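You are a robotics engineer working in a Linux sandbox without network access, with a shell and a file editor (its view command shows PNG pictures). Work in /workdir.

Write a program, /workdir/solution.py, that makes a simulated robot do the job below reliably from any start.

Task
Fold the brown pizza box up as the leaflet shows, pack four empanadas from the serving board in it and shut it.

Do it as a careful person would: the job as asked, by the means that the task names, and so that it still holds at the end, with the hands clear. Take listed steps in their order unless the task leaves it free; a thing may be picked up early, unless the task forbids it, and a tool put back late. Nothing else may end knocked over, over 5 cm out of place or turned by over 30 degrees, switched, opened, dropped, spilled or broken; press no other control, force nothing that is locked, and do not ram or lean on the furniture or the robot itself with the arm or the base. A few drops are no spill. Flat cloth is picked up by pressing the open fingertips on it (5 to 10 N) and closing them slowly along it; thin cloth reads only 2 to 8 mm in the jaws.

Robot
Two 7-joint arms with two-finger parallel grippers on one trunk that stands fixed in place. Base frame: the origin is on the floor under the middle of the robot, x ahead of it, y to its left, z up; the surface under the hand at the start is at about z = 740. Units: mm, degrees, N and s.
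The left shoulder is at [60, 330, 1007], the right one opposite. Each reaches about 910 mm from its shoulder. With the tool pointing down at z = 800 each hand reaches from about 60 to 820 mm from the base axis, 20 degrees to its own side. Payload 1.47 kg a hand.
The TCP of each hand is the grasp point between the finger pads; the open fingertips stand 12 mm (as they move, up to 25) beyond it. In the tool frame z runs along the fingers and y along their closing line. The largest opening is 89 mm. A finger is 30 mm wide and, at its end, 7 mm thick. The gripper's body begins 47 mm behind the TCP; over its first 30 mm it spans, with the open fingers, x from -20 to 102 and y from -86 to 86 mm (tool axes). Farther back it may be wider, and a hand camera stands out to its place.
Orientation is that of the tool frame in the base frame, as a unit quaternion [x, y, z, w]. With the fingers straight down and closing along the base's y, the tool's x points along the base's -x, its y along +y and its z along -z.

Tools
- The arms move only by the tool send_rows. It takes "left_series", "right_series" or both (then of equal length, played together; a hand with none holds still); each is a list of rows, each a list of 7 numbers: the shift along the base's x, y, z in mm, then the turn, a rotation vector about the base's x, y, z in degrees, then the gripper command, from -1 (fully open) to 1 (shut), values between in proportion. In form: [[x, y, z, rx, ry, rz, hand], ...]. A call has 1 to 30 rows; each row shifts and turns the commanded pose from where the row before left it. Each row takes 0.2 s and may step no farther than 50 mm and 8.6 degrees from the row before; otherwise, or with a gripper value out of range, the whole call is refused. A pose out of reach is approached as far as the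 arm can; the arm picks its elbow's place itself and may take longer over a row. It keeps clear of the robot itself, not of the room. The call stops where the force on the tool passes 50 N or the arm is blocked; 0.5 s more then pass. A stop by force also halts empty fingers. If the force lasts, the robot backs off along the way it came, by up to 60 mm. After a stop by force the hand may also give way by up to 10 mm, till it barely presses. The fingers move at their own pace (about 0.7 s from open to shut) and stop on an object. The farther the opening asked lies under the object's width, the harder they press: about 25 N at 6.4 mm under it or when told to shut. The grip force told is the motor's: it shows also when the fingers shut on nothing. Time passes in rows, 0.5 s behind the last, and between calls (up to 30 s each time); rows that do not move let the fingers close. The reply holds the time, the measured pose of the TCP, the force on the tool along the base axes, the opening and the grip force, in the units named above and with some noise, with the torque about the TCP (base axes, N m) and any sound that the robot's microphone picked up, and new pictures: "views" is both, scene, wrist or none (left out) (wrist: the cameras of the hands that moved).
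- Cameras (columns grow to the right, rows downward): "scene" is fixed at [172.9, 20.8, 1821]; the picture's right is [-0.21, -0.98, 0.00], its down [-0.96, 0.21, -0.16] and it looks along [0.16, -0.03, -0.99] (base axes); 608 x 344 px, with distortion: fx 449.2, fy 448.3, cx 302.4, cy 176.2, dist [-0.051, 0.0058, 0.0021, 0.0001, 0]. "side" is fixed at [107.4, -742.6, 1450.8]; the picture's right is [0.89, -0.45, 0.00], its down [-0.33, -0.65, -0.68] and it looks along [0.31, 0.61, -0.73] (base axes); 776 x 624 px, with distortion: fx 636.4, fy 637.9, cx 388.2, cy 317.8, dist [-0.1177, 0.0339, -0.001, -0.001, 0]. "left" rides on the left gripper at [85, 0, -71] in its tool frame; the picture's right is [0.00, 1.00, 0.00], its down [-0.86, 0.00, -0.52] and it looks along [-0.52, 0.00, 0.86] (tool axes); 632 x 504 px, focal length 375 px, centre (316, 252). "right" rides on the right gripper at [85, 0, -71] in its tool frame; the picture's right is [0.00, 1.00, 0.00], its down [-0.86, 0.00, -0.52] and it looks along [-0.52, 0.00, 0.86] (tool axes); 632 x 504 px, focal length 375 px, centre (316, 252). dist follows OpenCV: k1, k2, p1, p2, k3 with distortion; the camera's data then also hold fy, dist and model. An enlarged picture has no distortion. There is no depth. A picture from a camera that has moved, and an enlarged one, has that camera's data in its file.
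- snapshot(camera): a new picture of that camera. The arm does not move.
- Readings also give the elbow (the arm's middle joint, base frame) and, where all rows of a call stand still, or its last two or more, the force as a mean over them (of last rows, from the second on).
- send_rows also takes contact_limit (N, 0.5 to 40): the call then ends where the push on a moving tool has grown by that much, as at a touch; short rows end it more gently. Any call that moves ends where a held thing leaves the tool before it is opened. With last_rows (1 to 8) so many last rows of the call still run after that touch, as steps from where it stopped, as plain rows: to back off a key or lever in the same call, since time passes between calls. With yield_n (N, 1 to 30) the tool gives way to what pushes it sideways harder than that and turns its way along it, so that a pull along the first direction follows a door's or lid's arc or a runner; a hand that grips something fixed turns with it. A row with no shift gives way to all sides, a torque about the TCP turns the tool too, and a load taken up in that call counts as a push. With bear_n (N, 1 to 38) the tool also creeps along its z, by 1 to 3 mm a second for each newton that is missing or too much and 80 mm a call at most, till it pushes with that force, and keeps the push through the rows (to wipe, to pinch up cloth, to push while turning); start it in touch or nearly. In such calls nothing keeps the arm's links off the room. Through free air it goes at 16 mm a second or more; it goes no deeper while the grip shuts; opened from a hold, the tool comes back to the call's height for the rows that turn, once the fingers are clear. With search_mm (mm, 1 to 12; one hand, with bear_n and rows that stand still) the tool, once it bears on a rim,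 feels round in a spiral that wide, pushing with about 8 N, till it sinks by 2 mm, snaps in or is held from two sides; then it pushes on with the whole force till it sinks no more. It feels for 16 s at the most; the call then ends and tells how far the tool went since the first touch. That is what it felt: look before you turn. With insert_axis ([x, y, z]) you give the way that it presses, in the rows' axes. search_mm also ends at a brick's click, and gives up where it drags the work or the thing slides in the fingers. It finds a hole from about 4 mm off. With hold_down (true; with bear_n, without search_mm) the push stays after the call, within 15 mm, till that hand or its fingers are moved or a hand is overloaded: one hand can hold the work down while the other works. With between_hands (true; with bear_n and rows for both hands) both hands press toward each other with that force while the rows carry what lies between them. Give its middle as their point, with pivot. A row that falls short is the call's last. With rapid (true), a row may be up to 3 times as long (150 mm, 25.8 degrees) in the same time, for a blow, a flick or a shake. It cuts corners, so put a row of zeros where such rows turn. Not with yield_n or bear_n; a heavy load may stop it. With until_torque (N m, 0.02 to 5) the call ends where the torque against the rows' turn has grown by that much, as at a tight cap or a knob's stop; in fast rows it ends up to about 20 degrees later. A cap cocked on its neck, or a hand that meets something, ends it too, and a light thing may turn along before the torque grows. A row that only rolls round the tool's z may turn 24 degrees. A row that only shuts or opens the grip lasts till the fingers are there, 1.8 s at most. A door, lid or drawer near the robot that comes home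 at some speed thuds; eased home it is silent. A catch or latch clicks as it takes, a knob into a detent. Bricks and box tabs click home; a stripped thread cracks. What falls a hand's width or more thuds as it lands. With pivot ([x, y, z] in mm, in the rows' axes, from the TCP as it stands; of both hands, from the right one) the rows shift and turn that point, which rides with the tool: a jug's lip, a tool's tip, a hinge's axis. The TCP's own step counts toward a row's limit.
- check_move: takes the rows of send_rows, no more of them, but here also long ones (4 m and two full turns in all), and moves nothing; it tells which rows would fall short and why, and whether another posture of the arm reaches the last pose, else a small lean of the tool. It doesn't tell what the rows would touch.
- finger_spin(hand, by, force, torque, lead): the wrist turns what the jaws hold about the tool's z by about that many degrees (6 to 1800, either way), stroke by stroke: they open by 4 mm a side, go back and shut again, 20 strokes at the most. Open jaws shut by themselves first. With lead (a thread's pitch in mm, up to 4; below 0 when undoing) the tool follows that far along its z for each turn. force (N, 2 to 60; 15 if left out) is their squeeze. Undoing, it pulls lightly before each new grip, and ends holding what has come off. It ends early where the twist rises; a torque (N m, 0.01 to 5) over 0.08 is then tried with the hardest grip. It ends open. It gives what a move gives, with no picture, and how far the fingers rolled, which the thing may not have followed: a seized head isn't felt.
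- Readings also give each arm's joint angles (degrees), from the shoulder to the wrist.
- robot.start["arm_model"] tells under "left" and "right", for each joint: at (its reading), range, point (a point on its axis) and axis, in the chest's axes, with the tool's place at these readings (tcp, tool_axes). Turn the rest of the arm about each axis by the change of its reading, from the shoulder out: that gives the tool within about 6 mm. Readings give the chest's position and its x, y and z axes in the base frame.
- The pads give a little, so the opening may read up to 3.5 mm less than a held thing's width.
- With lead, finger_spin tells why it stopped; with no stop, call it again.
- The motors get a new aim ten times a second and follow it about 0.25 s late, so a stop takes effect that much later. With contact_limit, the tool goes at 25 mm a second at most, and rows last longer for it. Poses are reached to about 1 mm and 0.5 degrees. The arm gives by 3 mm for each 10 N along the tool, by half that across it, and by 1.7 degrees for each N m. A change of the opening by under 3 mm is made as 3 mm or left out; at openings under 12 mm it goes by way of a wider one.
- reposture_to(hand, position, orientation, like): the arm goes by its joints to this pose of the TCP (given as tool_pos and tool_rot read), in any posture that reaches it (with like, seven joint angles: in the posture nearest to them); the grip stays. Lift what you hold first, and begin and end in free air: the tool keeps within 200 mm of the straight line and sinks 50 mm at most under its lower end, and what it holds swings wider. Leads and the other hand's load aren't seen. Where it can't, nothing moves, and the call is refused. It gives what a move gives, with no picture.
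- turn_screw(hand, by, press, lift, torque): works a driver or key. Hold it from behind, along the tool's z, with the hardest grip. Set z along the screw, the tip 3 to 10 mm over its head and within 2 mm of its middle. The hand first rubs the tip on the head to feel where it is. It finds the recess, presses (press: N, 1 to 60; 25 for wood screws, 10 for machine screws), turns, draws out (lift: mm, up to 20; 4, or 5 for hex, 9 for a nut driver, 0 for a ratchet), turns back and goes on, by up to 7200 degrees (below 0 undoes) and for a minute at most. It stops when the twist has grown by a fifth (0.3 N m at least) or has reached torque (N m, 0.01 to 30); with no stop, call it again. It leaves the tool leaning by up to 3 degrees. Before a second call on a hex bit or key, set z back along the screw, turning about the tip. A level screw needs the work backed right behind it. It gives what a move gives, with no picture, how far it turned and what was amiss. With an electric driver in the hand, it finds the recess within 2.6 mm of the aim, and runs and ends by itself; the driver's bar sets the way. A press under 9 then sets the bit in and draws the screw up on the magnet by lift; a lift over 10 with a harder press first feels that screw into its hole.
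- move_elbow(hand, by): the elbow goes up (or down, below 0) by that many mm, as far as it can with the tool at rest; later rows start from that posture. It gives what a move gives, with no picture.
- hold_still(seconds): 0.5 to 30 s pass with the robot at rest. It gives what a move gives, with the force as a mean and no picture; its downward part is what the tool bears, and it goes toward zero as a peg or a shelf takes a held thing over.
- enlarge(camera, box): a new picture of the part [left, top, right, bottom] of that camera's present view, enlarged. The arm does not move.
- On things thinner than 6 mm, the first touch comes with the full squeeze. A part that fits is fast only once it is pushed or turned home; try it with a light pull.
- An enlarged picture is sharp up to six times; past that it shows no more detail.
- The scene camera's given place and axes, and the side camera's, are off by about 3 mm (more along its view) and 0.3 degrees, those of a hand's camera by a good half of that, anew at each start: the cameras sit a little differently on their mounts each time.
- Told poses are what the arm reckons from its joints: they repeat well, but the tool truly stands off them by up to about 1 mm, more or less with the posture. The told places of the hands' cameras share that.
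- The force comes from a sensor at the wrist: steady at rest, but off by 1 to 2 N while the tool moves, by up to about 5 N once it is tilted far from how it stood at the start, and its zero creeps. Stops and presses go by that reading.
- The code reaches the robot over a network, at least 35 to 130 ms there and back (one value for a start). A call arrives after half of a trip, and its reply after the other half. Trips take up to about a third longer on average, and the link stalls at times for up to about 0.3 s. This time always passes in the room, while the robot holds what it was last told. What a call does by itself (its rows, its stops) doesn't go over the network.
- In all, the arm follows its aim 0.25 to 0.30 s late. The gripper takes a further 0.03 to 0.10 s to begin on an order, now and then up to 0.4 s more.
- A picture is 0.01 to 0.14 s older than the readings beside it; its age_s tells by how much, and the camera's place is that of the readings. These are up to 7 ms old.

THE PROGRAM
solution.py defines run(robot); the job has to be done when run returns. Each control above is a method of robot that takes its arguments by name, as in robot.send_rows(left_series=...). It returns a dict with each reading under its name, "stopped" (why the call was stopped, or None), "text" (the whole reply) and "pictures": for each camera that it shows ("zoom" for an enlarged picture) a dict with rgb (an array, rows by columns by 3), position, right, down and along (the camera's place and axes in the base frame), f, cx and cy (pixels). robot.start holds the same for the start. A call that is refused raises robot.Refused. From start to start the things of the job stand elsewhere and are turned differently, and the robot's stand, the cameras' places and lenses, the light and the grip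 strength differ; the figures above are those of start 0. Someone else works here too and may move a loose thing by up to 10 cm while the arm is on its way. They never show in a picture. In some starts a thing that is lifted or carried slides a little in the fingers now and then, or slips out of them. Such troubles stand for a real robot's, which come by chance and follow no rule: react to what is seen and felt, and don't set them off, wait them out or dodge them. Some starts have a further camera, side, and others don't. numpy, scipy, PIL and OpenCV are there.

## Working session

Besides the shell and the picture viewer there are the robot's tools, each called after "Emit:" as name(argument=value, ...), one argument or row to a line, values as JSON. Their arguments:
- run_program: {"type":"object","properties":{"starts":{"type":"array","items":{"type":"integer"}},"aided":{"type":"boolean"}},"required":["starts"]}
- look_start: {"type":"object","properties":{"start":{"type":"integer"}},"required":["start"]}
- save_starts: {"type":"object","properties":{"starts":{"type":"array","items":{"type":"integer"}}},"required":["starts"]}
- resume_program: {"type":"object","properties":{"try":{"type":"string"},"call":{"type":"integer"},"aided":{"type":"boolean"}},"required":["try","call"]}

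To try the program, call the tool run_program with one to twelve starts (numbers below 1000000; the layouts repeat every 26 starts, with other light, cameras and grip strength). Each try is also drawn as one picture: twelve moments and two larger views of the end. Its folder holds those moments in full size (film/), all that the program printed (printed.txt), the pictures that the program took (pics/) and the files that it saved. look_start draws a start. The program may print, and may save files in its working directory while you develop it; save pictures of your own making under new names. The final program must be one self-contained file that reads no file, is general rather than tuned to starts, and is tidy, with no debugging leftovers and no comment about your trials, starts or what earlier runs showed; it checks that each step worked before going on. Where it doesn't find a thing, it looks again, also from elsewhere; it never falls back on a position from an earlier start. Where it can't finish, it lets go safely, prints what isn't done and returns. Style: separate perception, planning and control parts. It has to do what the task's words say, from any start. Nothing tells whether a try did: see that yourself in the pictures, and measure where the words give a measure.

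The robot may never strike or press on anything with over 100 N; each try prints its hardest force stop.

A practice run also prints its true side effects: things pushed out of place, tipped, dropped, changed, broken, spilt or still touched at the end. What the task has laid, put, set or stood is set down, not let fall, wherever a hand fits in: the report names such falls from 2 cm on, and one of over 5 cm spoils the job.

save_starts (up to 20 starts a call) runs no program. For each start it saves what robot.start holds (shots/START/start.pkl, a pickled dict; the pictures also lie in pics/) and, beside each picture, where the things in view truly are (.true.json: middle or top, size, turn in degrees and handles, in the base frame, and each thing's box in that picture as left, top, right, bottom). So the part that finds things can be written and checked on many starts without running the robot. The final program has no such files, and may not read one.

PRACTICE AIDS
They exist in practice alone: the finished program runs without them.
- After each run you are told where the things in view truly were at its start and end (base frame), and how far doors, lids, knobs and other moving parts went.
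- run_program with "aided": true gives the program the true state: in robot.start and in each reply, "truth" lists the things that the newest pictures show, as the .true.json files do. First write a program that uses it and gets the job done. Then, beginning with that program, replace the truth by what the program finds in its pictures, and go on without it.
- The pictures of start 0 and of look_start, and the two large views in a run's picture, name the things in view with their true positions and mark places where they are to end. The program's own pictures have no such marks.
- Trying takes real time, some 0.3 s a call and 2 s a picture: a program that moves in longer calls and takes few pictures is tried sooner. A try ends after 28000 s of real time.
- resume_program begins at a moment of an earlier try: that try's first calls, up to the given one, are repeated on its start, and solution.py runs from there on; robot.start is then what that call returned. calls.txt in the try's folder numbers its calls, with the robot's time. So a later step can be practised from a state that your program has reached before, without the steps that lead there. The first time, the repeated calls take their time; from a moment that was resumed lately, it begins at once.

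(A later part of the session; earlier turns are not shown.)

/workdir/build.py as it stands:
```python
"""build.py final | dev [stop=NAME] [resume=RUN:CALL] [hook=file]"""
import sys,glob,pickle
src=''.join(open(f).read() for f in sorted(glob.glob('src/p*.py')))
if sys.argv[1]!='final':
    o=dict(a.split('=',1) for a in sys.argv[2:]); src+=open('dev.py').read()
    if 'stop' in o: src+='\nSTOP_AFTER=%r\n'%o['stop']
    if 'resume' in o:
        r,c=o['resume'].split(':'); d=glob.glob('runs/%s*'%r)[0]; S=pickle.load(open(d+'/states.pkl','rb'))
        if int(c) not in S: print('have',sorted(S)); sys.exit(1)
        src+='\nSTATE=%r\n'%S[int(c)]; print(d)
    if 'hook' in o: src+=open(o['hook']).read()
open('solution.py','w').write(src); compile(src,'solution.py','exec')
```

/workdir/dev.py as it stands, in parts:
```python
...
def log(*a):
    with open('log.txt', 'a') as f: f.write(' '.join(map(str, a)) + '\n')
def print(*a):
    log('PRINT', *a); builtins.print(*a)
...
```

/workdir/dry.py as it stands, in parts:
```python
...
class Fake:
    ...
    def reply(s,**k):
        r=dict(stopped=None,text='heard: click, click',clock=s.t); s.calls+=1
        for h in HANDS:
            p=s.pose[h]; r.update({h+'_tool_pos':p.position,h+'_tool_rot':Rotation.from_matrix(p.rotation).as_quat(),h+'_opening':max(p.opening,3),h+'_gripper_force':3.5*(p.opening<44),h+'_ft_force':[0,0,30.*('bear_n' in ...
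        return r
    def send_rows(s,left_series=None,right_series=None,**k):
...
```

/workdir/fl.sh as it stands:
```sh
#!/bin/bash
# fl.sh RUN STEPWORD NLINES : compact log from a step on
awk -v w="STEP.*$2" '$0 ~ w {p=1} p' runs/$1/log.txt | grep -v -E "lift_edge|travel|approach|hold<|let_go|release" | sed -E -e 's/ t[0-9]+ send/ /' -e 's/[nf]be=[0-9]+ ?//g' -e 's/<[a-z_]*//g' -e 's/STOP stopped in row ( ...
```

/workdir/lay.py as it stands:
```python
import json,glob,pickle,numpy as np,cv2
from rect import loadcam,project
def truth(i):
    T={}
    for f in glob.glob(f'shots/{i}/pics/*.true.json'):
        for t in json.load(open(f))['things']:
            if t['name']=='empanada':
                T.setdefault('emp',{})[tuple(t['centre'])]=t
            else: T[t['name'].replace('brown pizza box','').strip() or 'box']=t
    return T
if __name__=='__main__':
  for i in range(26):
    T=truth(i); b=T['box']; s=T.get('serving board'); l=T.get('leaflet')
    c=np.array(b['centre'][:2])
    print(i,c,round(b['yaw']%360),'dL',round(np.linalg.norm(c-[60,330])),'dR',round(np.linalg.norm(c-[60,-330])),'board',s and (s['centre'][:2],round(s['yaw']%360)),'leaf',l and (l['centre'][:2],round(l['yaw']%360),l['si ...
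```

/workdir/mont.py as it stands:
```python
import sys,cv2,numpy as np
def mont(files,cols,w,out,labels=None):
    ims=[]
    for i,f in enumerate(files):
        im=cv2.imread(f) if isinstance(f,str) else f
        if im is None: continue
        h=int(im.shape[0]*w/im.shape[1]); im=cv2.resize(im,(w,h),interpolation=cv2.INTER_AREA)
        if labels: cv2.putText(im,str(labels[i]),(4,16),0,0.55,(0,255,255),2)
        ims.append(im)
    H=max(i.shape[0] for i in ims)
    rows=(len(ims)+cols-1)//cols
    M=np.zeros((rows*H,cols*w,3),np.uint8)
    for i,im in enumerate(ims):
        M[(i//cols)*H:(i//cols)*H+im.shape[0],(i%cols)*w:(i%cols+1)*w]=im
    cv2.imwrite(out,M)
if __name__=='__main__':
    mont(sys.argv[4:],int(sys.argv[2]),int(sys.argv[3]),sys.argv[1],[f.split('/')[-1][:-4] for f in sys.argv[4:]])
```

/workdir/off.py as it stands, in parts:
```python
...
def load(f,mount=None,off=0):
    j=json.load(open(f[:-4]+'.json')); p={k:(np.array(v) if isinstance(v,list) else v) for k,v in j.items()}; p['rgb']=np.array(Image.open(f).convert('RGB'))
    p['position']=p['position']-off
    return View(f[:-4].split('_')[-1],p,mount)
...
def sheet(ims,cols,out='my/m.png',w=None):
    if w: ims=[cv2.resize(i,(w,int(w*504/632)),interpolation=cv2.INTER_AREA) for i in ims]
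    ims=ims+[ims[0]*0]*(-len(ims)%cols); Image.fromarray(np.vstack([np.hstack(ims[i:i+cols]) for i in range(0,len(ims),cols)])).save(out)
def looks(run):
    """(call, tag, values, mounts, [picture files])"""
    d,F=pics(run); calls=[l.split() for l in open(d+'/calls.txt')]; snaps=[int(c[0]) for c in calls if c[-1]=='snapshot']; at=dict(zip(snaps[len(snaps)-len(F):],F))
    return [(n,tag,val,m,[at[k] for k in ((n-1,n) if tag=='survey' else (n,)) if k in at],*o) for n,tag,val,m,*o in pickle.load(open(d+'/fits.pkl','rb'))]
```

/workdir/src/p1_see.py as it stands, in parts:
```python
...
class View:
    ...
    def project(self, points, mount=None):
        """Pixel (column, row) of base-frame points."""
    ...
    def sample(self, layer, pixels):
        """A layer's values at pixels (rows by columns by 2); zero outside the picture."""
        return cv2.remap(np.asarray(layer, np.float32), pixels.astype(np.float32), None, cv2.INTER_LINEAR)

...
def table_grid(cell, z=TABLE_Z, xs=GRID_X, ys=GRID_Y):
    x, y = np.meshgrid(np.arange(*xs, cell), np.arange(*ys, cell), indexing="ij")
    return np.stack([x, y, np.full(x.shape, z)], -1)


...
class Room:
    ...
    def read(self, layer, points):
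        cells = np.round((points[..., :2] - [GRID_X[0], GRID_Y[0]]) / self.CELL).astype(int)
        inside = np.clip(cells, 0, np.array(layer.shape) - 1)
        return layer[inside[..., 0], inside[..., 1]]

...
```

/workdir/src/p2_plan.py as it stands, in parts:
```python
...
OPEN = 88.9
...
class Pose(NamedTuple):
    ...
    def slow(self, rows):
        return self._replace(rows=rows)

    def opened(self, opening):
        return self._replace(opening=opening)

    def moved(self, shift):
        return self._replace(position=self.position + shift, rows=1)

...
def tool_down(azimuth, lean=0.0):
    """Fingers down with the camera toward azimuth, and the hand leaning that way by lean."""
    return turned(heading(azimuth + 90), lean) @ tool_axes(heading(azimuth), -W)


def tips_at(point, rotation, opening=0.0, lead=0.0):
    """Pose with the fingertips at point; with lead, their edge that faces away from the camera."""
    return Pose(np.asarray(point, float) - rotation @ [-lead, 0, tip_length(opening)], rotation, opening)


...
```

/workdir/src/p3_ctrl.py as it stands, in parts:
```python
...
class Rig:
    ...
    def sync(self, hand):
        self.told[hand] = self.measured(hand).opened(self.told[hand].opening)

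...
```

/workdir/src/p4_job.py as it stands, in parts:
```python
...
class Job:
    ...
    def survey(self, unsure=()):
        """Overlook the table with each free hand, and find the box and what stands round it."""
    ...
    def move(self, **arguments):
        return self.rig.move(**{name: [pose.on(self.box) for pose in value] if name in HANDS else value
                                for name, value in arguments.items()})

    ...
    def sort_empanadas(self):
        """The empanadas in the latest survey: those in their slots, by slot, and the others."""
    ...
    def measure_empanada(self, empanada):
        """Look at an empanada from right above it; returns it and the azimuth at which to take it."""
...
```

```bash
cd /workdir && ls runs/042_start10 runs/042_start10/film; sed -n '368,382p' runs/042_start10/calls.txt | cut -c1-260; ls runs/042_start10/pics | sed -n '/^36/p;/^37/p;/^38/p;/^39/p' | grep png | tr '\n' ' '; for s in 7 24 2; do echo == $s; ./fl.sh 042_start$s packing 90 | grep grip_g | sed -E 's/grip_gently \|l//; s/\[[^]]*\] F\[[^]]*\]//' | tr '\n' ';'; echo; done
```

```text
runs/042_start10:
calls.txt
film
film.png
fits.pkl
log.txt
pics
printed.txt
solution.py
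states.pkl

runs/042_start10/film:
00_0s.png
01_36s.png
02_76s.png
03_112s.png
04_165s.png
05_231s.png
06_294s.png
07_405s.png
08_560s.png
09_698s.png
10_818s.png
11_907s.png
368 734.2 s reposture_to
369 734.3 s snapshot
370 735.7 s send_rows
371 738.2 s send_rows
372 739.9 s send_rows
373 741.0 s send_rows
374 742.9 s send_rows
375 743.8 s send_rows
376 744.9 s send_rows
377 746.8 s send_rows
378 747.7 s send_rows
379 748.8 s send_rows
380 750.6 s send_rows
381 752.3 s send_rows
382 756.0 s send_rows
364_right.png 365_side.png 373_right.png 374_side.png 379_right.png 380_side.png 387_right.png 388_side.png 396_right.png 398_side.png == 7
277 *4   o46.4 ;278 *2   o49.0 ;279 *4   o44.8 g3.8 ;296 *4   o46.0 ;297 *2   o50.2 ;298 *4   o44.8 g3.3 ;315 *4   o46.0 ;316 *2   o49.0 ;317 *4   o44.8 g3.9 ;334 *4   o46.0 ;335 *2   o50.2 ;336 *4   o44.5 LEFT4;337 *1   o44.5 ;338 *2   o47.1 ;339 *4   o43.3 g5.1 ;
== 24
328 *4   o45.9 ;329 *2   o49.1 ;330 *4   o44.8 g3.8 ;347 *4   o46.4 ;348 *2   o49.1 ;349 *4   o44.8 g3.4 ;366 *4   o45.9 ;367 *2   o50.0 ;368 *4   o44.8 g4.2 ;385 *4   o46.4 ;386 *2   o49.1 ;387 *4   o44.8 g2.9 ;
== 2
304 *4   o46.4 ;305 *2   o49.1 ;306 *4   o44.7 g3.7 ;323 *4   o46.0 ;324 *2   o49.1 ;325 *4   o44.1 LEFT4;326 *1   o44.1 g1.2 ;327 *2   o46.8 ;328 *4   o43.3 g3.0 ;345 *4   o46.4 ;346 *2   o49.1 ;347 *4   o44.7 g2.9 ;364 *4   o46.4 ;365 *2   o49.1 ;366 *4   o44.7 g3.1 ;
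```

```bash
cd /workdir && ls runs/042_start10/pics | grep png | tail -62 | tr '\n' ' '; cat off.py | head -40
```

```text
308_left.png 309_right.png 312_left.png 320_left.png 321_right.png 324_left.png 331_right.png 339_right.png 340_side.png 350_right.png 351_side.png 355_right.png 356_side.png 364_right.png 365_side.png 373_right.png 374_side.png 379_right.png 380_side.png 387_right.png 388_side.png 396_right.png 398_side.png 401_right.png 402_side.png 410_right.png 411_side.png 415_left.png 416_right.png 417_side.png 419_left.png 434_left.png 435_side.png 441_left.png 442_right.png 443_side.png 445_left.png 454_left.png 455_side.png 461_left.png 462_right.png 463_side.png 465_left.png 473_left.png 474_side.png 481_left.png 482_right.png 483_side.png 485_left.png 493_left.png 494_side.png 500_left.png 501_right.png 502_side.png 505_left.png 506_right.png 508_side.png 513_right.png 514_side.png 531_left.png 532_right.png 533_side.png import sys,pickle,glob,json,re
exec(''.join(open(f).read() for f in sorted(glob.glob('src/p*.py'))))
from PIL import Image
def pics(run):
    d=glob.glob('runs/%s*'%run)[0] if '_' not in run else 'runs/'+run
    return d,[f for f in sorted(glob.glob(d+'/pics/*.png')) if not f.split('/')[-1].startswith('000')]
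def load(f,mount=None,off=0):
    j=json.load(open(f[:-4]+'.json')); p={k:(np.array(v) if isinstance(v,list) else v) for k,v in j.items()}; p['rgb']=np.array(Image.open(f).convert('RGB'))
    p['position']=p['position']-off
    return View(f[:-4].split('_')[-1],p,mount)
def overlay(v,box):
    im=v.picture['rgb'].copy(); P=v.project(box.faces(CORNER_PANEL,CORNERS))[1]
    for i in range(len(PANELS)): cv2.polylines(im,[np.round(P[CORNER_PANEL==i]*8).astype(np.int32)],True,(0,255,0),1,cv2.LINE_AA,3)
    return im
def sheet(ims,cols,out='my/m.png',w=None):
    if w: ims=[cv2.resize(i,(w,int(w*504/632)),interpolation=cv2.INTER_AREA) for i in ims]
    ims=ims+[ims[0]*0]*(-len(ims)%cols); Image.fromarray(np.vstack([np.hstack(ims[i:i+cols]) for i in range(0,len(ims),cols)])).save(out)
def looks(run):
    """(call, tag, values, mounts, [picture files])"""
    d,F=pics(run); calls=[l.split() for l in open(d+'/calls.txt')]; snaps=[int(c[0]) for c in calls if c[-1]=='snapshot']; at=dict(zip(snaps[len(snaps)-len(F):],F))
    return [(n,tag,val,m,[at[k] for k in ((n-1,n) if tag=='survey' else (n,)) if k in at],*o) for n,tag,val,m,*o in pickle.load(open(d+'/fits.pkl','rb'))]
```

```bash
cd /workdir && P=runs/042_start10/pics; python3 mont.py my/m.png 2 632 $P/419_left.png $P/434_left.png $P/454_left.png $P/505_left.png
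```

```text
(no output)
```

View /workdir/my/m.png

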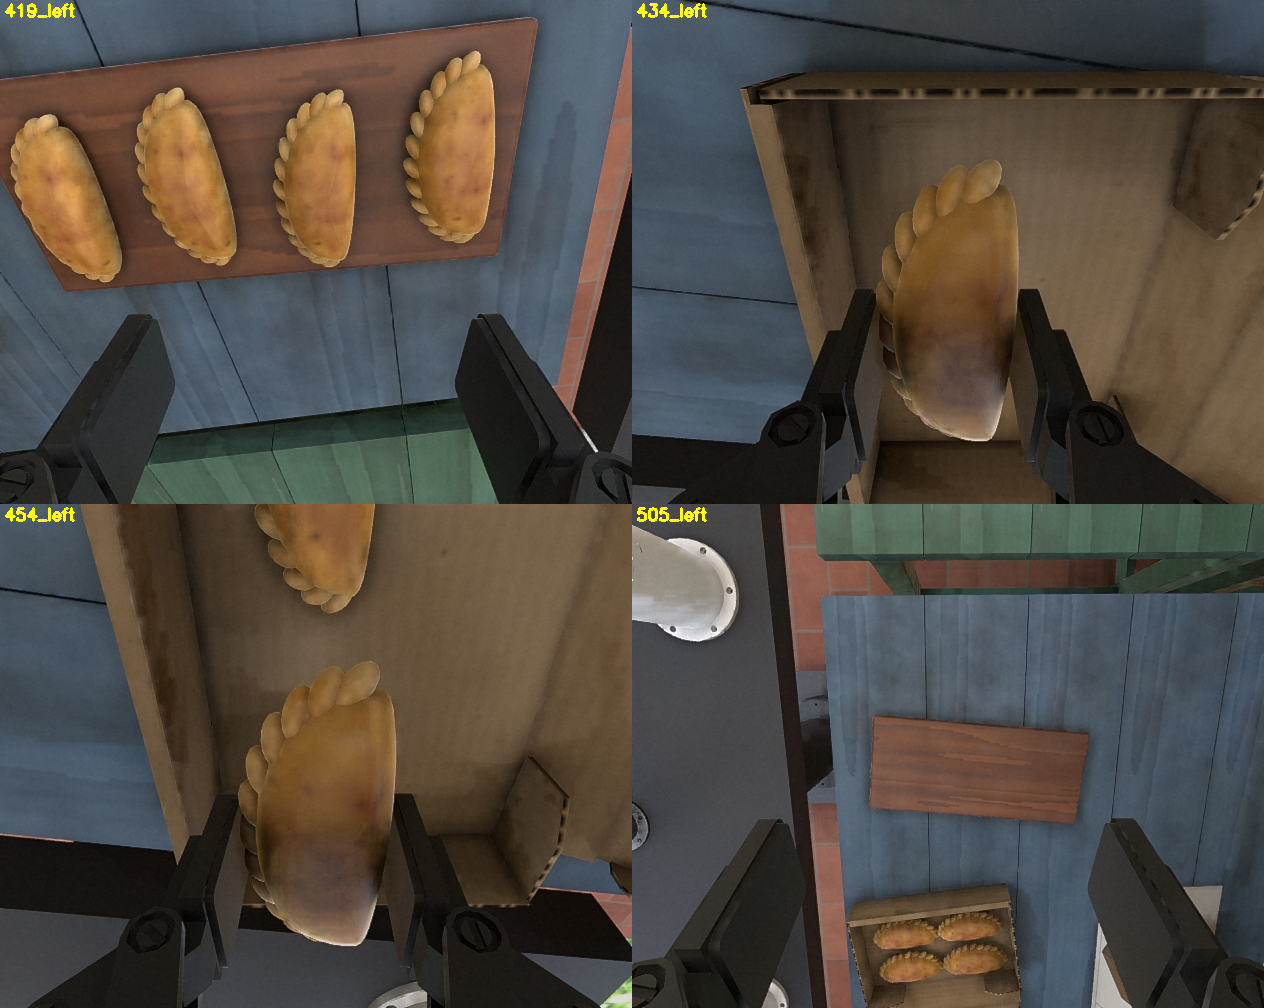

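```bash
cd /workdir && python3 - <<'E'
from lay import *
for i in (10,7,2,0):
    print(i,[(k[:2],t['size']) for k,t in truth(i)['emp'].items()])
E
cat > t9.py <<'E'
import sys
exec(open('off.py').read())
run=sys.argv[1]; x0,y0=float(sys.argv[2]),float(sys.argv[3])
ims=[]
for n,tag,val,m,F,*o in looks(run):
    if tag!='survey': continue
    for f in F:
        if 'left' in f:
            try: v=load(f)
            except Exception as e: continue
            g=table_grid(0.8,761,(x0-130,x0+130),(y0-70,y0+70))
            im=v.sample(v.picture['rgb'],v.project(g)).clip(0,255).astype(np.uint8).copy()
            cv2.putText(im,str(n),(2,14),0,0.5,(255,255,0),1); ims.append(im)
sheet(ims[:21],7)
E
python3 t9.py 042_start10 420 85; grep STEP runs/042_start10/log.txt | awk '{printf "%s ", $(NF-2)}'
```

```text
10 [((331.0, 89.0), [104.0, 46.0, 27.0]), ((408.0, 91.0), [104.0, 46.0, 27.0]), ((483.0, 76.0), [104.0, 46.0, 27.0]), ((559.0, 74.0), [104.0, 46.0, 27.0])]
7 [((453.0, 289.0), [104.0, 46.0, 27.0]), ((576.0, 200.0), [104.0, 46.0, 27.0]), ((389.0, 330.0), [104.0, 46.0, 27.0]), ((510.0, 238.0), [104.0, 46.0, 27.0])]
2 [((529.0, 251.0), [104.0, 46.0, 27.0]), ((308.0, 194.0), [104.0, 46.0, 27.0]), ((457.0, 226.0), [104.0, 46.0, 27.0]), ((381.0, 216.0), [104.0, 46.0, 27.0])]
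0 [((354.0, 238.0), [104.0, 46.0, 27.0]), ((411.0, 289.0), [104.0, 46.0, 27.0]), ((306.0, 179.0), [104.0, 46.0, 27.0]), ((455.0, 351.0), [104.0, 46.0, 27.0])]
0 87 131 168 210 259 304 326 348 361 454 
```

View /workdir/my/m.png

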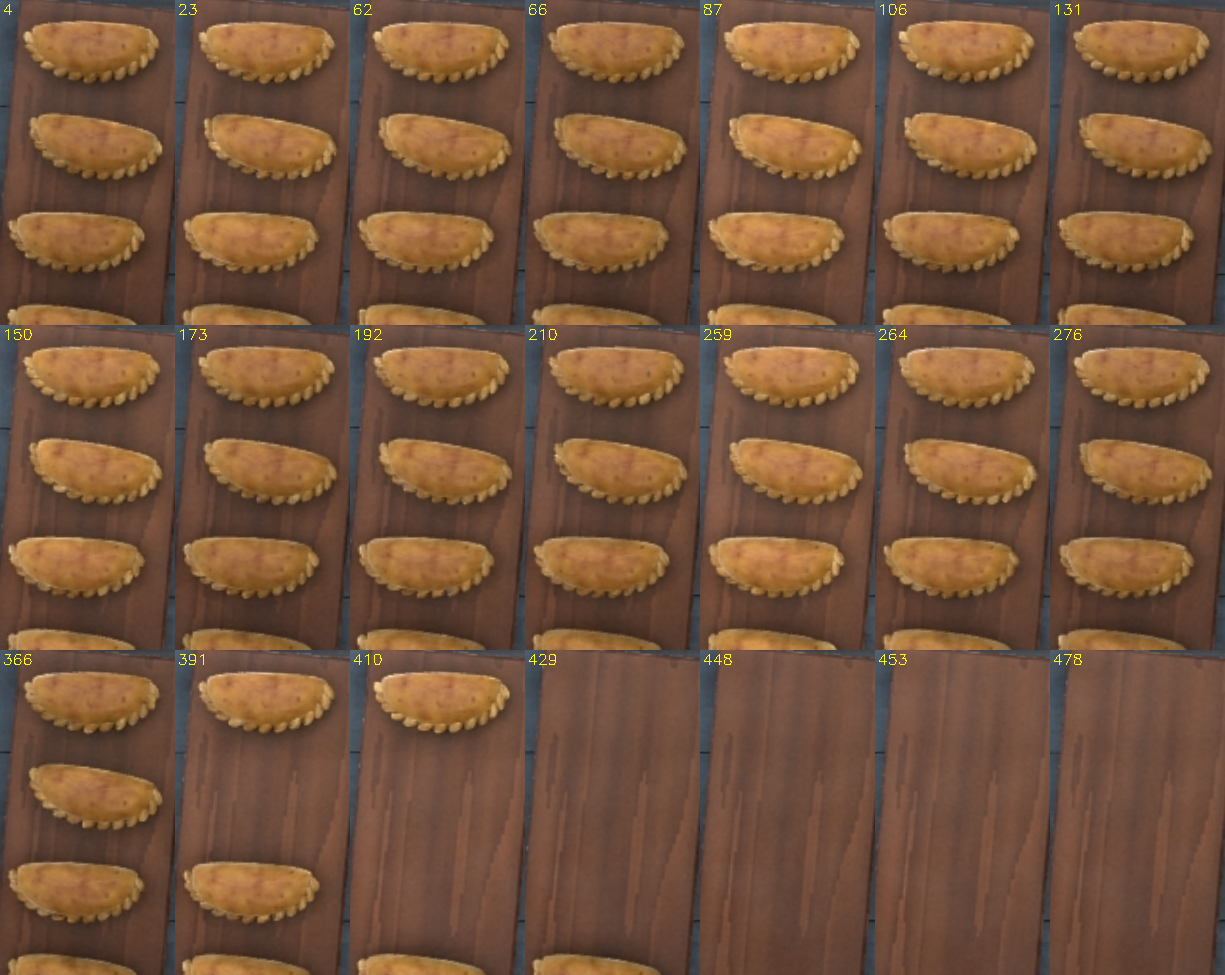

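```bash
cd /workdir && cat > h_grip.py <<'E'

def HOOK(job):
    rig = job.rig; job.survey()
    loose = sorted(job.sort_empanadas()[1], key=lambda e: e.foot[0])
    plans = [(46, 49.5, 43.2), (49.6, 46.4, 43.2), (47.2, 44.0), (52.4, 43.2)]
    for e, plan in zip(loose, plans):
        e, az = job.measure_empanada(e)
        at = lambda h, o: tips_at(e.foot + h * W, tool_down(az), 46).opened(o)
        rig.move(left=[at(45, 62)]); rig.move(left=[at(4, 62)], step=5, contact_limit=2.5)
        for rep in range(12):
            out = []
            for o in plan:
                g = 1 - 2 * o / OPEN; t0 = rig.reply['clock']
                r = rig.reply = rig.robot.r.send_rows(left_series=[[0, 0, 0, 0, 0, 0, g]] * 4)
                out.append('%.1f/%.1f/%.1fs%s' % (r['left_opening'], r['left_gripper_force'], r['clock'] - t0, ' LEFT' if r['stopped'] else ''))
                if r['stopped']: log('TEXT', r['stopped'])
            log('G', plan, rep, *out)
            rig.reply = rig.robot.r.send_rows(left_series=[[0, 0, 0, 0, 0, 0, 1 - 2 * 62 / OPEN]] * 2)
            if rep % 3 == 2:
                d = at(4, 62).rotation[:, 1] * (2.5 if rep % 2 else -2.5)
                rig.sync('left'); rig.move(left=[at(4, 62).moved(d)])
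        rig.move(left=[at(130, 62)])
E
python3 build.py dev hook=h_grip.py
```

```text
(no output)
```

Emit:
run_program(
  starts=[10,7],
  aided=true,
)

```text
start 10: the program ran to its end; ended at 319 s after 211 calls; force stops 0; side effects: none; picture: runs/043_start10/film.png
truly, at the start (base frame, mm): brown pizza box middle [422.0, -211.0, 741.0], turned 179.0 degrees; empanada middle [331.0, 89.0, 766.0], turned -91.0 degrees; brown pizza box inside top [422.0, -213.0, 743.0], turned 179.0 degrees; empanada middle [408.0, 91.0, 766.0], turned -100.0 degrees; empanada middle [483.0, 76.0, 766.0], turned -93.0 degrees; empanada middle [559.0, 74.0, 766.0], turned -98.0 degrees; serving board middle [443.0, 83.0, 746.0], turned -95.0 degrees; brown pizza box inner wall middle [423.0, -51.0, 741.0], turned to -0.0 degrees (shut 90.0, open 0.0); brown pizza box back wall middle [421.0, -317.0, 741.0], turned to -0.0 degrees (shut 90.0, open 0.0); brown pizza box right side middle [276.0, -210.0, 741.0], turned to 0.0 degrees (shut 90.0, open 0.0); brown pizza box right back ear middle [275.0, -315.0, 741.0], turned to 0.0 degrees (shut 90.0, open 0.0); brown pizza box wall top middle [423.0, -78.0, 741.0], turned to -0.0 degrees (shut 90.0, open 0.0); brown pizza box front wall middle [423.0, -106.0, 741.0], turned to -0.0 degrees (shut 90.0, open 0.0); brown pizza box lid middle [420.0, -418.0, 741.0], turned to 0.0 degrees (shut 90.0, open 0.0); brown pizza box left side middle [567.0, -213.0, 741.0], turned to 0.0 degrees (shut 90.0, open 0.0); brown pizza box right front ear middle [277.0, -102.0, 741.0], turned to -0.0 degrees (shut 90.0, open 0.0)
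truly, at the end (base frame, mm): brown pizza box middle [422.0, -211.0, 741.0], turned 179.0 degrees; empanada middle [335.0, 89.0, 766.0], turned -91.0 degrees; brown pizza box inside top [422.0, -213.0, 743.0], turned 179.0 degrees; empanada middle [411.0, 90.0, 766.0], turned -99.0 degrees; empanada middle [486.0, 76.0, 766.0], turned -93.0 degrees; empanada middle [562.0, 74.0, 766.0], turned -98.0 degrees; serving board middle [443.0, 83.0, 746.0], turned -95.0 degrees; brown pizza box left front ear middle [568.0, -105.0, 741.0], turned to -0.0 degrees (shut 90.0, open 0.0); brown pizza box inner wall middle [423.0, -51.0, 741.0], turned to -0.0 degrees (shut 90.0, open 0.0); brown pizza box wall top middle [423.0, -78.0, 741.0], turned to -0.0 degrees (shut 90.0, open 0.0); brown pizza box front wall middle [423.0, -106.0, 741.0], turned to -0.0 degrees (shut 90.0, open 0.0); brown pizza box left side middle [567.0, -213.0, 741.0], turned to 0.0 degrees (shut 90.0, open 0.0); brown pizza box right front ear middle [277.0, -102.0, 741.0], turned to -0.0 degrees (shut 90.0, open 0.0); brown pizza box left back ear middle [566.0, -318.0, 741.0], turned to 0.0 degrees (shut 90.0, open 0.0); brown pizza box right side middle [276.0, -210.0, 741.0], turned to 0.0 degrees (shut 90.0, open 0.0); leaflet middle [741.0, -321.0, 873.0], turned -89.0 degrees
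truly, parts that move: brown pizza box inner wall turns from 90 (shut) to 0 (open) degrees: -0 at the start, -0 to -0 on the way, -0 at the end; brown pizza box back wall turns from 90 (shut) to 0 (open) degrees: -0 at the start, -0 to -0 on the way, -0 at the end; brown pizza box right side turns from 90 (shut) to 0 (open) degrees: 0 at the start, 0 to 0 on the way, 0 at the end; brown pizza box right back ear turns from 90 (shut) to 0 (open) degrees: 0 at the start, 0 to 0 on the way, 0 at the end; brown pizza box wall top turns from 90 (shut) to 0 (open) degrees: -0 at the start, -0 to -0 on the way, -0 at the end; brown pizza box front wall turns from 90 (shut) to 0 (open) degrees: -0 at the start, -0 to -0 on the way, -0 at the end; brown pizza box lid turns from 90 (shut) to 0 (open) degrees: 0 at the start, 0 to 0 on the way, 0 at the end; brown pizza box left side turns from 90 (shut) to 0 (open) degrees: 0 at the start, 0 to 0 on the way, 0 at the end

start 7: the program ran to its end; ended at 303 s after 211 calls; force stops 0; side effects: emp broken; picture: runs/043_start7/film.png
truly, at the start (base frame, mm): brown pizza box middle [390.0, -146.0, 741.0], turned 163.0 degrees; empanada middle [453.0, 289.0, 766.0], turned 56.0 degrees; brown pizza box inside top [390.0, -148.0, 743.0], turned 163.0 degrees; empanada middle [576.0, 200.0, 766.0], turned 58.0 degrees; empanada middle [389.0, 330.0, 766.0], turned 51.0 degrees; empanada middle [510.0, 238.0, 766.0], turned 49.0 degrees; brown pizza box left back ear middle [498.0, -290.0, 741.0], turned to 0.0 degrees (shut 90.0, open 0.0); brown pizza box left lid wing middle [457.0, -386.0, 741.0], turned to 0.0 degrees (shut 90.0, open 0.0); brown pizza box left side middle [529.0, -189.0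, 741.0], turned to 0.0 degrees (shut 90.0, open 0.0); leaflet middle [725.0, -141.0, 873.0], turned -98.0 degrees; brown pizza box back wall middle [359.0, -247.0, 741.0], turned to -0.0 degrees (shut 90.0, open 0.0); brown pizza box lid middle [329.0, -343.0, 741.0], turned to 0.0 degrees (shut 90.0, open 0.0); brown pizza box left front ear middle [561.0, -87.0, 741.0], turned to -0.0 degrees (shut 90.0, open 0.0); serving board middle [484.0, 263.0, 746.0], turned 54.0 degrees; brown pizza box lid flap middle [300.0, -435.0, 741.0], turned to 0.0 degrees (shut 90.0, open 0.0); brown pizza box front wall middle [422.0, -45.0, 741.0], turned to -0.0 degrees (shut 90.0, open 0.0)
truly, at the end (base frame, mm): brown pizza box middle [390.0, -146.0, 741.0], turned 163.0 degrees; empanada middle [452.0, 290.0, 766.0], turned 55.0 degrees; brown pizza box inside top [390.0, -148.0, 743.0], turned 163.0 degrees; empanada middle [573.0, 201.0, 766.0], turned 58.0 degrees; empanada middle [387.0, 333.0, 766.0], turned 52.0 degrees; empanada middle [508.0, 240.0, 766.0], turned 49.0 degrees; serving board middle [484.0, 263.0, 746.0], turned 54.0 degrees; brown pizza box inner wall middle [438.0, 7.0, 741.0], turned to -0.0 degrees (shut 90.0, open 0.0); brown pizza box wall top middle [430.0, -19.0, 741.0], turned to -0.0 degrees (shut 90.0, open 0.0); brown pizza box left front ear middle [561.0, -87.0, 741.0], turned to -0.0 degrees (shut 90.0, open 0.0); brown pizza box front wall middle [422.0, -45.0, 741.0], turned to -0.0 degrees (shut 90.0, open 0.0); leaflet middle [725.0, -141.0, 873.0], turned -98.0 degrees; brown pizza box right front ear middle [283.0, 0.0, 741.0], turned to -0.0 degrees (shut 90.0, open 0.0); brown pizza box left side middle [529.0, -189.0,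 741.0], turned to 0.0 degrees (shut 90.0, open 0.0); brown pizza box left back ear middle [498.0, -290.0, 741.0], turned to 0.0 degrees (shut 90.0, open 0.0); brown pizza box left lid wing middle [457.0, -386.0, 741.0], turned to 0.0 degrees (shut 90.0, open 0.0)
truly, parts that move: brown pizza box left back ear turns from 90 (shut) to 0 (open) degrees: 0 at the start, 0 to 0 on the way, 0 at the end; brown pizza box left lid wing turns from 90 (shut) to 0 (open) degrees: 0 at the start, 0 to 0 on the way, 0 at the end; brown pizza box left side turns from 90 (shut) to 0 (open) degrees: 0 at the start, 0 to 0 on the way, 0 at the end; brown pizza box back wall turns from 90 (shut) to 0 (open) degrees: -0 at the start, -0 to -0 on the way, -0 at the end; brown pizza box lid turns from 90 (shut) to 0 (open) degrees: 0 at the start, 0 to 0 on the way, 0 at the end; brown pizza box left front ear turns from 90 (shut) to 0 (open) degrees: -0 at the start, -0 to -0 on the way, -0 at the end; brown pizza box lid flap turns from 90 (shut) to 0 (open) degrees: 0 at the start, 0 to 0 on the way, 0 at the end; brown pizza box front wall turns from 90 (shut) to 0 (open) degrees: -0 at the start, -0 to -0 on the way, -0 at the end
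```

```bash
cd /workdir && for s in 10 7; do echo == $s; grep '^G' runs/043_start$s/log.txt | sed -E 's/^G \(([^)]*)\) /\1|/; s/\/[0-9.]+s//g' | awk -F'|' '{k=$1; sub(/^[0-9]+ /,"",$2); n=split($2,a," "); t=(a[n]=="LEFT")? a[n-1] "L" : a[n]; if ($2 ~ /LEFT /) t=t "(l)"; if(k!=p){printf "\n%s: ",k; p=k}; printf "%s ", t}'; echo; done; grep TEXT runs/043_start*/log.txt | head -2 | cut -c1-400; grep '^G' runs/043_start7/log.txt | head -14
```

```text
== 10

46, 49.5, 43.2: 44.8/4.0 44.8/3.3 44.8/4.0 44.8/3.5 44.8/3.3 44.8/3.3 44.8/4.1 44.8/3.7 44.8/4.1 44.8/3.4 44.8/4.0 44.8/3.9 
49.6, 46.4, 43.2: 44.8/4.3 44.8/4.3 44.8/5.1 44.5/4.9 44.5/5.2 44.5/5.6 44.5/5.2 44.5/5.0 44.5/5.1 44.5/4.9 44.5/4.7 44.5/5.1 
47.2, 44.0: 44.8/3.0 44.8/2.6 45.1/2.9 45.1/2.5 45.1/2.7 45.1/2.4 45.1/3.4 45.1/2.8 45.1/3.0 45.1/2.7 45.1/2.2 45.1/3.0 
52.4, 43.2: 44.5/4.9 44.8/4.0 44.8/3.0 44.8/3.7 44.8/3.1 44.5/5.0 44.8/4.0 44.8/3.5 44.5/5.2 44.8/4.2 44.8/3.1 44.5/4.8 
== 7

46, 49.5, 43.2: 44.5/4.1 44.8/3.5 44.8/4.1 44.5/4.6 44.8/3.6 44.8/3.9 43.7/1.4L 43.7/1.2L 44.1/1.0 43.7/2.3 44.1/0.7 43.7/2.1 
49.6, 46.4, 43.2: 44.8/2.5L 44.5/4.2 44.5/3.8 43.3/0.3L 43.7/0.9 43.7/0.2 43.7/1.6 43.7/1.1 43.7/0.6 43.7/1.5 43.7/1.2 43.7/0.7 
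47.2, 44.0: 44.5/4.1 44.5/1.8L 46.4/0.1L 44.1/1.0 44.5/0.8 44.5/1.0 44.8/0.1 44.1/1.4 44.5/0.7 44.8/0.8 44.1/1.5 44.5/0.5 
52.4, 43.2: 44.8/0.1L 42.9/0.1 43.3/0.0 43.3/0.4 43.3/0.0 43.3/0.1 43.3/0.4 43.3/0.0 43.3/0.1 43.7/0.6 43.7/0.0 43.7/0.0 
runs/043_start7/log.txt:TEXT stopped in row 4 (left hand): the held thing left the tool; the commanded pose is now the measured one
runs/043_start7/log.txt:TEXT stopped in row 4 (left hand): the held thing left the tool; the commanded pose is now the measured one
G (46, 49.5, 43.2) 0 46.4/0.3/1.6s 49.0/0.1/1.4s 44.5/4.1/1.8s
G (46, 49.5, 43.2) 1 46.4/0.9/1.6s 49.0/0.1/1.4s 44.8/3.5/1.6s
G (46, 49.5, 43.2) 2 46.0/0.7/1.6s 49.8/0.0/1.4s 44.8/4.1/1.5s
G (46, 49.5, 43.2) 3 46.4/0.0/1.6s 49.0/0.1/1.4s 44.5/4.6/1.8s
G (46, 49.5, 43.2) 4 46.4/0.3/1.7s 49.0/0.1/1.4s 44.8/3.6/1.6s
G (46, 49.5, 43.2) 5 46.0/0.6/1.6s 49.8/0.1/1.4s 44.8/3.9/1.5s
G (46, 49.5, 43.2) 6 46.4/0.0/1.6s 49.0/0.1/1.4s 43.7/1.4/2.3s LEFT
G (46, 49.5, 43.2) 7 45.6/0.0/1.6s 49.8/0.0/1.3s 43.7/1.2/1.5s LEFT
G (46, 49.5, 43.2) 8 46.4/0.0/1.6s 49.0/0.1/1.4s 44.1/1.0/1.6s
G (46, 49.5, 43.2) 9 46.0/0.4/1.6s 50.2/0.1/1.4s 43.7/2.3/1.6s
G (46, 49.5, 43.2) 10 46.4/0.1/1.6s 49.8/0.1/1.3s 44.1/0.7/1.6s
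G (46, 49.5, 43.2) 11 45.6/0.1/1.6s 49.8/0.1/1.4s 43.7/2.1/1.6s
G (49.6, 46.4, 43.2) 0 49.8/0.1/1.6s 46.7/0.0/1.4s 44.8/2.5/1.9s LEFT
G (49.6, 46.4, 43.2) 1 49.8/0.0/1.6s 46.7/0.1/1.4s 44.5/4.2/1.4s
```

```bash
cd /workdir; cat > h_grip.py <<'E'

def HOOK(job):
    rig = job.rig; job.survey()
    loose = sorted(job.sort_empanadas()[1], key=lambda e: e.foot[0])
    plans = [(48.6, 45.4), (48.2, 45.0), (47.8, 44.6), (50.5, 44.6)]
    for e, plan in zip(loose, plans):
        e, az = job.measure_empanada(e)
        at = lambda h, o: tips_at(e.foot + h * W, tool_down(az), 46).opened(o)
        rig.move(left=[at(45, 62)]); rig.move(left=[at(4, 62)], step=5, contact_limit=2.5)
        send = rig.robot.r.send_rows
        for rep in range(16):
            out = []
            for o in plan:
                g = 1 - 2 * o / OPEN; t0 = rig.reply['clock']
                r = rig.reply = send(left_series=[[0, 0, 0, 0, 0, 0, g]] * (1 if rep % 2 else 4))
            out.append('%.1f/%.1f%s' % (r['left_opening'], r['left_gripper_force'], 'L' if r['stopped'] else ''))
            if rep % 4 == 3 and not r['stopped']:
                z0 = r['left_ft_force'][2]
                r = rig.reply = send(left_series=[[0, 0, 4, 0, 0, 0, g]] * 2 + [[0, 20, 0, 0, 0, 0, g], [0, -20, 0, 0, 0, 0, g]] * 2)
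                out.append('(up %.1f/%.1f w%.1f%s)' % (r['left_opening'], r['left_gripper_force'], z0 - r['left_ft_force'][2], 'L' if r['stopped'] else ''))
                rig.sync('left'); rig.told['left'] = rig.told['left'].opened(o)
                try: rig.move(left=[at(4, o).slow(3)])
                except Failed: pass
            log('G', plan, rep, *out)
            rig.reply = send(left_series=[[0, 0, 0, 0, 0, 0, 1 - 2 * 56 / OPEN]])
        rig.sync('left'); rig.told['left'] = rig.told['left'].opened(56)
        rig.move(left=[at(130, 62)])
E
python3 build.py dev hook=h_grip.py
```

```text
(no output)
```

Emit:
run_program(
  starts=[7,2,10],
)

```text
start 7: the program ran to its end; ended at 326 s after 251 calls; force stops 0; side effects: none; picture: runs/044_start7/film.png
truly, at the start (base frame, mm): brown pizza box middle [390.0, -146.0, 741.0], turned 163.0 degrees; empanada middle [453.0, 289.0, 766.0], turned 56.0 degrees; brown pizza box inside top [390.0, -148.0, 743.0], turned 163.0 degrees; empanada middle [576.0, 200.0, 766.0], turned 58.0 degrees; empanada middle [389.0, 330.0, 766.0], turned 51.0 degrees; empanada middle [510.0, 238.0, 766.0], turned 49.0 degrees; brown pizza box left back ear middle [498.0, -290.0, 741.0], turned to 0.0 degrees (shut 90.0, open 0.0); brown pizza box left lid wing middle [457.0, -386.0, 741.0], turned to 0.0 degrees (shut 90.0, open 0.0); brown pizza box left side middle [529.0, -189.0, 741.0], turned to 0.0 degrees (shut 90.0, open 0.0); leaflet middle [725.0, -141.0, 873.0], turned -98.0 degrees; brown pizza box back wall middle [359.0, -247.0, 741.0], turned to -0.0 degrees (shut 90.0, open 0.0); brown pizza box lid middle [329.0, -343.0, 741.0], turned to 0.0 degrees (shut 90.0, open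 0.0); brown pizza box left front ear middle [561.0, -87.0, 741.0], turned to -0.0 degrees (shut 90.0, open 0.0); serving board middle [484.0, 263.0, 746.0], turned 54.0 degrees; brown pizza box lid flap middle [300.0, -435.0, 741.0], turned to 0.0 degrees (shut 90.0, open 0.0); brown pizza box front wall middle [422.0, -45.0, 741.0], turned to -0.0 degrees (shut 90.0, open 0.0)
truly, at the end (base frame, mm): brown pizza box middle [390.0, -146.0, 741.0], turned 163.0 degrees; empanada middle [451.0, 285.0, 766.0], turned 64.0 degrees; brown pizza box inside top [390.0, -148.0, 743.0], turned 163.0 degrees; empanada middle [575.0, 200.0, 766.0], turned 66.0 degrees; empanada middle [389.0, 330.0, 766.0], turned 50.0 degrees; empanada middle [508.0, 239.0, 766.0], turned 55.0 degrees; serving board middle [484.0, 263.0, 746.0], turned 54.0 degrees; brown pizza box inner wall middle [438.0, 7.0, 741.0], turned to -0.0 degrees (shut 90.0, open 0.0); brown pizza box wall top middle [430.0, -19.0, 741.0], turned to -0.0 degrees (shut 90.0, open 0.0); brown pizza box left front ear middle [561.0, -87.0, 741.0], turned to -0.0 degrees (shut 90.0, open 0.0); brown pizza box front wall middle [422.0, -45.0, 741.0], turned to -0.0 degrees (shut 90.0, open 0.0); leaflet middle [725.0, -141.0, 873.0], turned -98.0 degrees; brown pizza box right front ear middle [283.0, 0.0, 741.0], turned to -0.0 degrees (shut 90.0, open 0.0); brown pizza box left side middle [529.0, -189.0, 741.0], turned to 0.0 degrees (shut 90.0, open 0.0); brown pizza box left back ear middle [498.0, -290.0, 741.0], turned to 0.0 degrees (shut 90.0, open 0.0); brown pizza box left lid wing middle [457.0, -386.0, 741.0], turned to 0.0 degrees (shut 90.0, open 0.0)
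truly, parts that move: brown pizza box left back ear turns from 90 (shut) to 0 (open) degrees: 0 at the start, 0 to 0 on the way, 0 at the end; brown pizza box left lid wing turns from 90 (shut) to 0 (open) degrees: 0 at the start, 0 to 0 on the way, 0 at the end; brown pizza box left side turns from 90 (shut) to 0 (open) degrees: 0 at the start, 0 to 0 on the way, 0 at the end; brown pizza box back wall turns from 90 (shut) to 0 (open) degrees: -0 at the start, -0 to -0 on the way, -0 at the end; brown pizza box lid turns from 90 (shut) to 0 (open) degrees: 0 at the start, 0 to 0 on the way, 0 at the end; brown pizza box left front ear turns from 90 (shut) to 0 (open) degrees: -0 at the start, -0 to -0 on the way, -0 at the end; brown pizza box lid flap turns from 90 (shut) to 0 (open) degrees: 0 at the start, 0 to 0 on the way, 0 at the end; brown pizza box front wall turns from 90 (shut) to 0 (open) degrees: -0 at the start, -0 to -0 on the way, -0 at the end

start 2: the program ran to its end; ended at 328 s after 251 calls; force stops 0; side effects: none; picture: runs/044_start2/film.png
truly, at the start (base frame, mm): brown pizza box middle [370.0, -91.0, 741.0], turned 178.0 degrees; empanada middle [529.0, 251.0, 766.0], turned 107.0 degrees; brown pizza box inside top [370.0, -93.0, 743.0], turned 178.0 degrees; empanada middle [308.0, 194.0, 766.0], turned 100.0 degrees; empanada middle [457.0, 226.0, 766.0], turned 98.0 degrees; empanada middle [381.0, 216.0, 766.0], turned 105.0 degrees; brown pizza box left side middle [516.0, -96.0, 741.0], turned to 0.0 degrees (shut 90.0, open 0.0); brown pizza box left front ear middle [518.0, 12.0, 741.0], turned to -0.0 degrees (shut 90.0, open 0.0); brown pizza box left back ear middle [512.0, -201.0, 741.0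], turned to 0.0 degrees (shut 90.0, open 0.0); brown pizza box front wall middle [373.0, 14.0, 741.0], turned to -0.0 degrees (shut 90.0, open 0.0); brown pizza box back wall middle [367.0, -197.0, 741.0], turned to -0.0 degrees (shut 90.0, open 0.0); brown pizza box wall top middle [374.0, 42.0, 741.0], turned to -0.0 degrees (shut 90.0, open 0.0); brown pizza box inner wall middle [375.0, 68.0, 741.0], turned to -0.0 degrees (shut 90.0, open 0.0); serving board middle [421.0, 222.0, 746.0], turned 103.0 degrees; brown pizza box left lid wing middle [499.0, -305.0, 741.0], turned to 0.0 degrees (shut 90.0, open 0.0); brown pizza box lid middle [364.0, -298.0, 741.0], turned to 0.0 degrees (shut 90.0, open 0.0)
truly, at the end (base frame, mm): brown pizza box middle [370.0, -91.0, 741.0], turned 178.0 degrees; empanada middle [528.0, 259.0, 766.0], turned 101.0 degrees; brown pizza box inside top [370.0, -93.0, 743.0], turned 178.0 degrees; empanada middle [310.0, 196.0, 766.0], turned 96.0 degrees; empanada middle [456.0, 237.0, 766.0], turned 93.0 degrees; empanada middle [378.0, 234.0, 766.0], turned 96.0 degrees; serving board middle [421.0, 223.0, 746.0], turned 103.0 degrees; brown pizza box left front ear middle [518.0, 12.0, 741.0], turned to -0.0 degrees (shut 90.0, open 0.0); brown pizza box inner wall middle [375.0, 68.0, 741.0], turned to -0.0 degrees (shut 90.0, open 0.0); brown pizza box wall top middle [374.0, 42.0, 741.0], turned to -0.0 degrees (shut 90.0, open 0.0); brown pizza box front wall middle [373.0, 14.0, 741.0], turned to -0.0 degrees (shut 90.0, open 0.0); brown pizza box left side middle [516.0, -96.0, 741.0], turned to 0.0 degrees (shut 90.0, open 0.0); brown pizza box right front ear middle [228.0, 20.0, 741.0], turned to -0.0 degrees (shut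 90.0, open 0.0); brown pizza box left lid wing middle [499.0, -305.0, 741.0], turned to 0.0 degrees (shut 90.0, open 0.0)
truly, parts that move: brown pizza box left side turns from 90 (shut) to 0 (open) degrees: 0 at the start, 0 to 0 on the way, 0 at the end; brown pizza box left front ear turns from 90 (shut) to 0 (open) degrees: -0 at the start, -0 to -0 on the way, -0 at the end; brown pizza box left back ear turns from 90 (shut) to 0 (open) degrees: 0 at the start, 0 to 0 on the way, 0 at the end; brown pizza box front wall turns from 90 (shut) to 0 (open) degrees: -0 at the start, -0 to -0 on the way, -0 at the end; brown pizza box back wall turns from 90 (shut) to 0 (open) degrees: -0 at the start, -0 to -0 on the way, -0 at the end; brown pizza box wall top turns from 90 (shut) to 0 (open) degrees: -0 at the start, -0 to -0 on the way, -0 at the end; brown pizza box inner wall turns from 90 (shut) to 0 (open) degrees: -0 at the start, -0 to -0 on the way, -0 at the end; brown pizza box left lid wing turns from 90 (shut) to 0 (open) degrees: 0 at the start, 0 to 0 on the way, 0 at the end

start 10: the program ran to its end; ended at 347 s after 251 calls; force stops 0; side effects: none; picture: runs/044_start10/film.png
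truly, at the start (base frame, mm): brown pizza box middle [422.0, -211.0, 741.0], turned 179.0 degrees; empanada middle [331.0, 89.0, 766.0], turned -91.0 degrees; brown pizza box inside top [422.0, -213.0, 743.0], turned 179.0 degrees; empanada middle [408.0, 91.0, 766.0], turned -100.0 degrees; empanada middle [483.0, 76.0, 766.0], turned -93.0 degrees; empanada middle [559.0, 74.0, 766.0], turned -98.0 degrees; serving board middle [443.0, 83.0, 746.0], turned -95.0 degrees; brown pizza box inner wall middle [423.0, -51.0, 741.0], turned to -0.0 degrees (shut 90.0, open 0.0); brown pizza box back wall middle [421.0, -317.0, 741.0], turned to -0.0 degrees (shut 90.0, open 0.0); brown pizza box right side middle [276.0, -210.0, 741.0], turned to 0.0 degrees (shut 90.0, open 0.0); brown pizza box right back ear middle [275.0, -315.0, 741.0], turned to 0.0 degrees (shut 90.0, open 0.0); brown pizza box wall top middle [423.0, -78.0, 741.0], turned to -0.0 degrees (shut 90.0, open 0.0); brown pizza box front wall middle [423.0, -106.0, 741.0], turned to -0.0 degrees (shut 90.0, open 0.0); brown pizza box lid middle [420.0, -418.0, 741.0], turned to 0.0 degrees (shut 90.0, open 0.0); brown pizza box left side middle [567.0, -213.0, 741.0], turned to 0.0 degrees (shut 90.0, open 0.0); brown pizza box right front ear middle [277.0, -102.0, 741.0], turned to -0.0 degrees (shut 90.0, open 0.0)
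truly, at the end (base frame, mm): brown pizza box middle [422.0, -211.0, 741.0], turned 179.0 degrees; empanada middle [332.0, 88.0, 766.0], turned -91.0 degrees; brown pizza box inside top [422.0, -213.0, 743.0], turned 179.0 degrees; empanada middle [409.0, 91.0, 766.0], turned -96.0 degrees; empanada middle [483.0, 78.0, 766.0], turned -93.0 degrees; empanada middle [560.0, 76.0, 766.0], turned -97.0 degrees; serving board middle [443.0, 83.0, 746.0], turned -95.0 degrees; brown pizza box left front ear middle [568.0, -105.0, 741.0], turned to -0.0 degrees (shut 90.0, open 0.0); brown pizza box inner wall middle [423.0, -51.0, 741.0], turned to -0.0 degrees (shut 90.0, open 0.0); brown pizza box wall top middle [423.0, -78.0, 741.0], turned to -0.0 degrees (shut 90.0, open 0.0); brown pizza box front wall middle [423.0, -106.0, 741.0], turned to -0.0 degrees (shut 90.0, open 0.0); brown pizza box left side middle [567.0, -213.0, 741.0], turned to 0.0 degrees (shut 90.0, open 0.0); brown pizza box right front ear middle [277.0, -102.0, 741.0], turned to -0.0 degrees (shut 90.0, open 0.0); brown pizza box left back ear middle [566.0, -318.0, 741.0], turned to 0.0 degrees (shut 90.0, open 0.0); brown pizza box right side middle [276.0, -210.0, 741.0], turned to 0.0 degrees (shut 90.0, open 0.0); leaflet middle [741.0, -321.0, 873.0], turned -89.0 degrees
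truly, parts that move: brown pizza box inner wall turns from 90 (shut) to 0 (open) degrees: -0 at the start, -0 to -0 on the way, -0 at the end; brown pizza box back wall turns from 90 (shut) to 0 (open) degrees: -0 at the start, -0 to -0 on the way, -0 at the end; brown pizza box right side turns from 90 (shut) to 0 (open) degrees: 0 at the start, 0 to 0 on the way, 0 at the end; brown pizza box right back ear turns from 90 (shut) to 0 (open) degrees: 0 at the start, 0 to 0 on the way, 0 at the end; brown pizza box wall top turns from 90 (shut) to 0 (open) degrees: -0 at the start, -0 to -0 on the way, -0 at the end; brown pizza box front wall turns from 90 (shut) to 0 (open) degrees: -0 at the start, -0 to -0 on the way, -0 at the end; brown pizza box lid turns from 90 (shut) to 0 (open) degrees: 0 at the start, 0 to 0 on the way, 0 at the end; brown pizza box left side turns from 90 (shut) to 0 (open) degrees: 0 at the start, 0 to 0 on the way, 0 at the end
```

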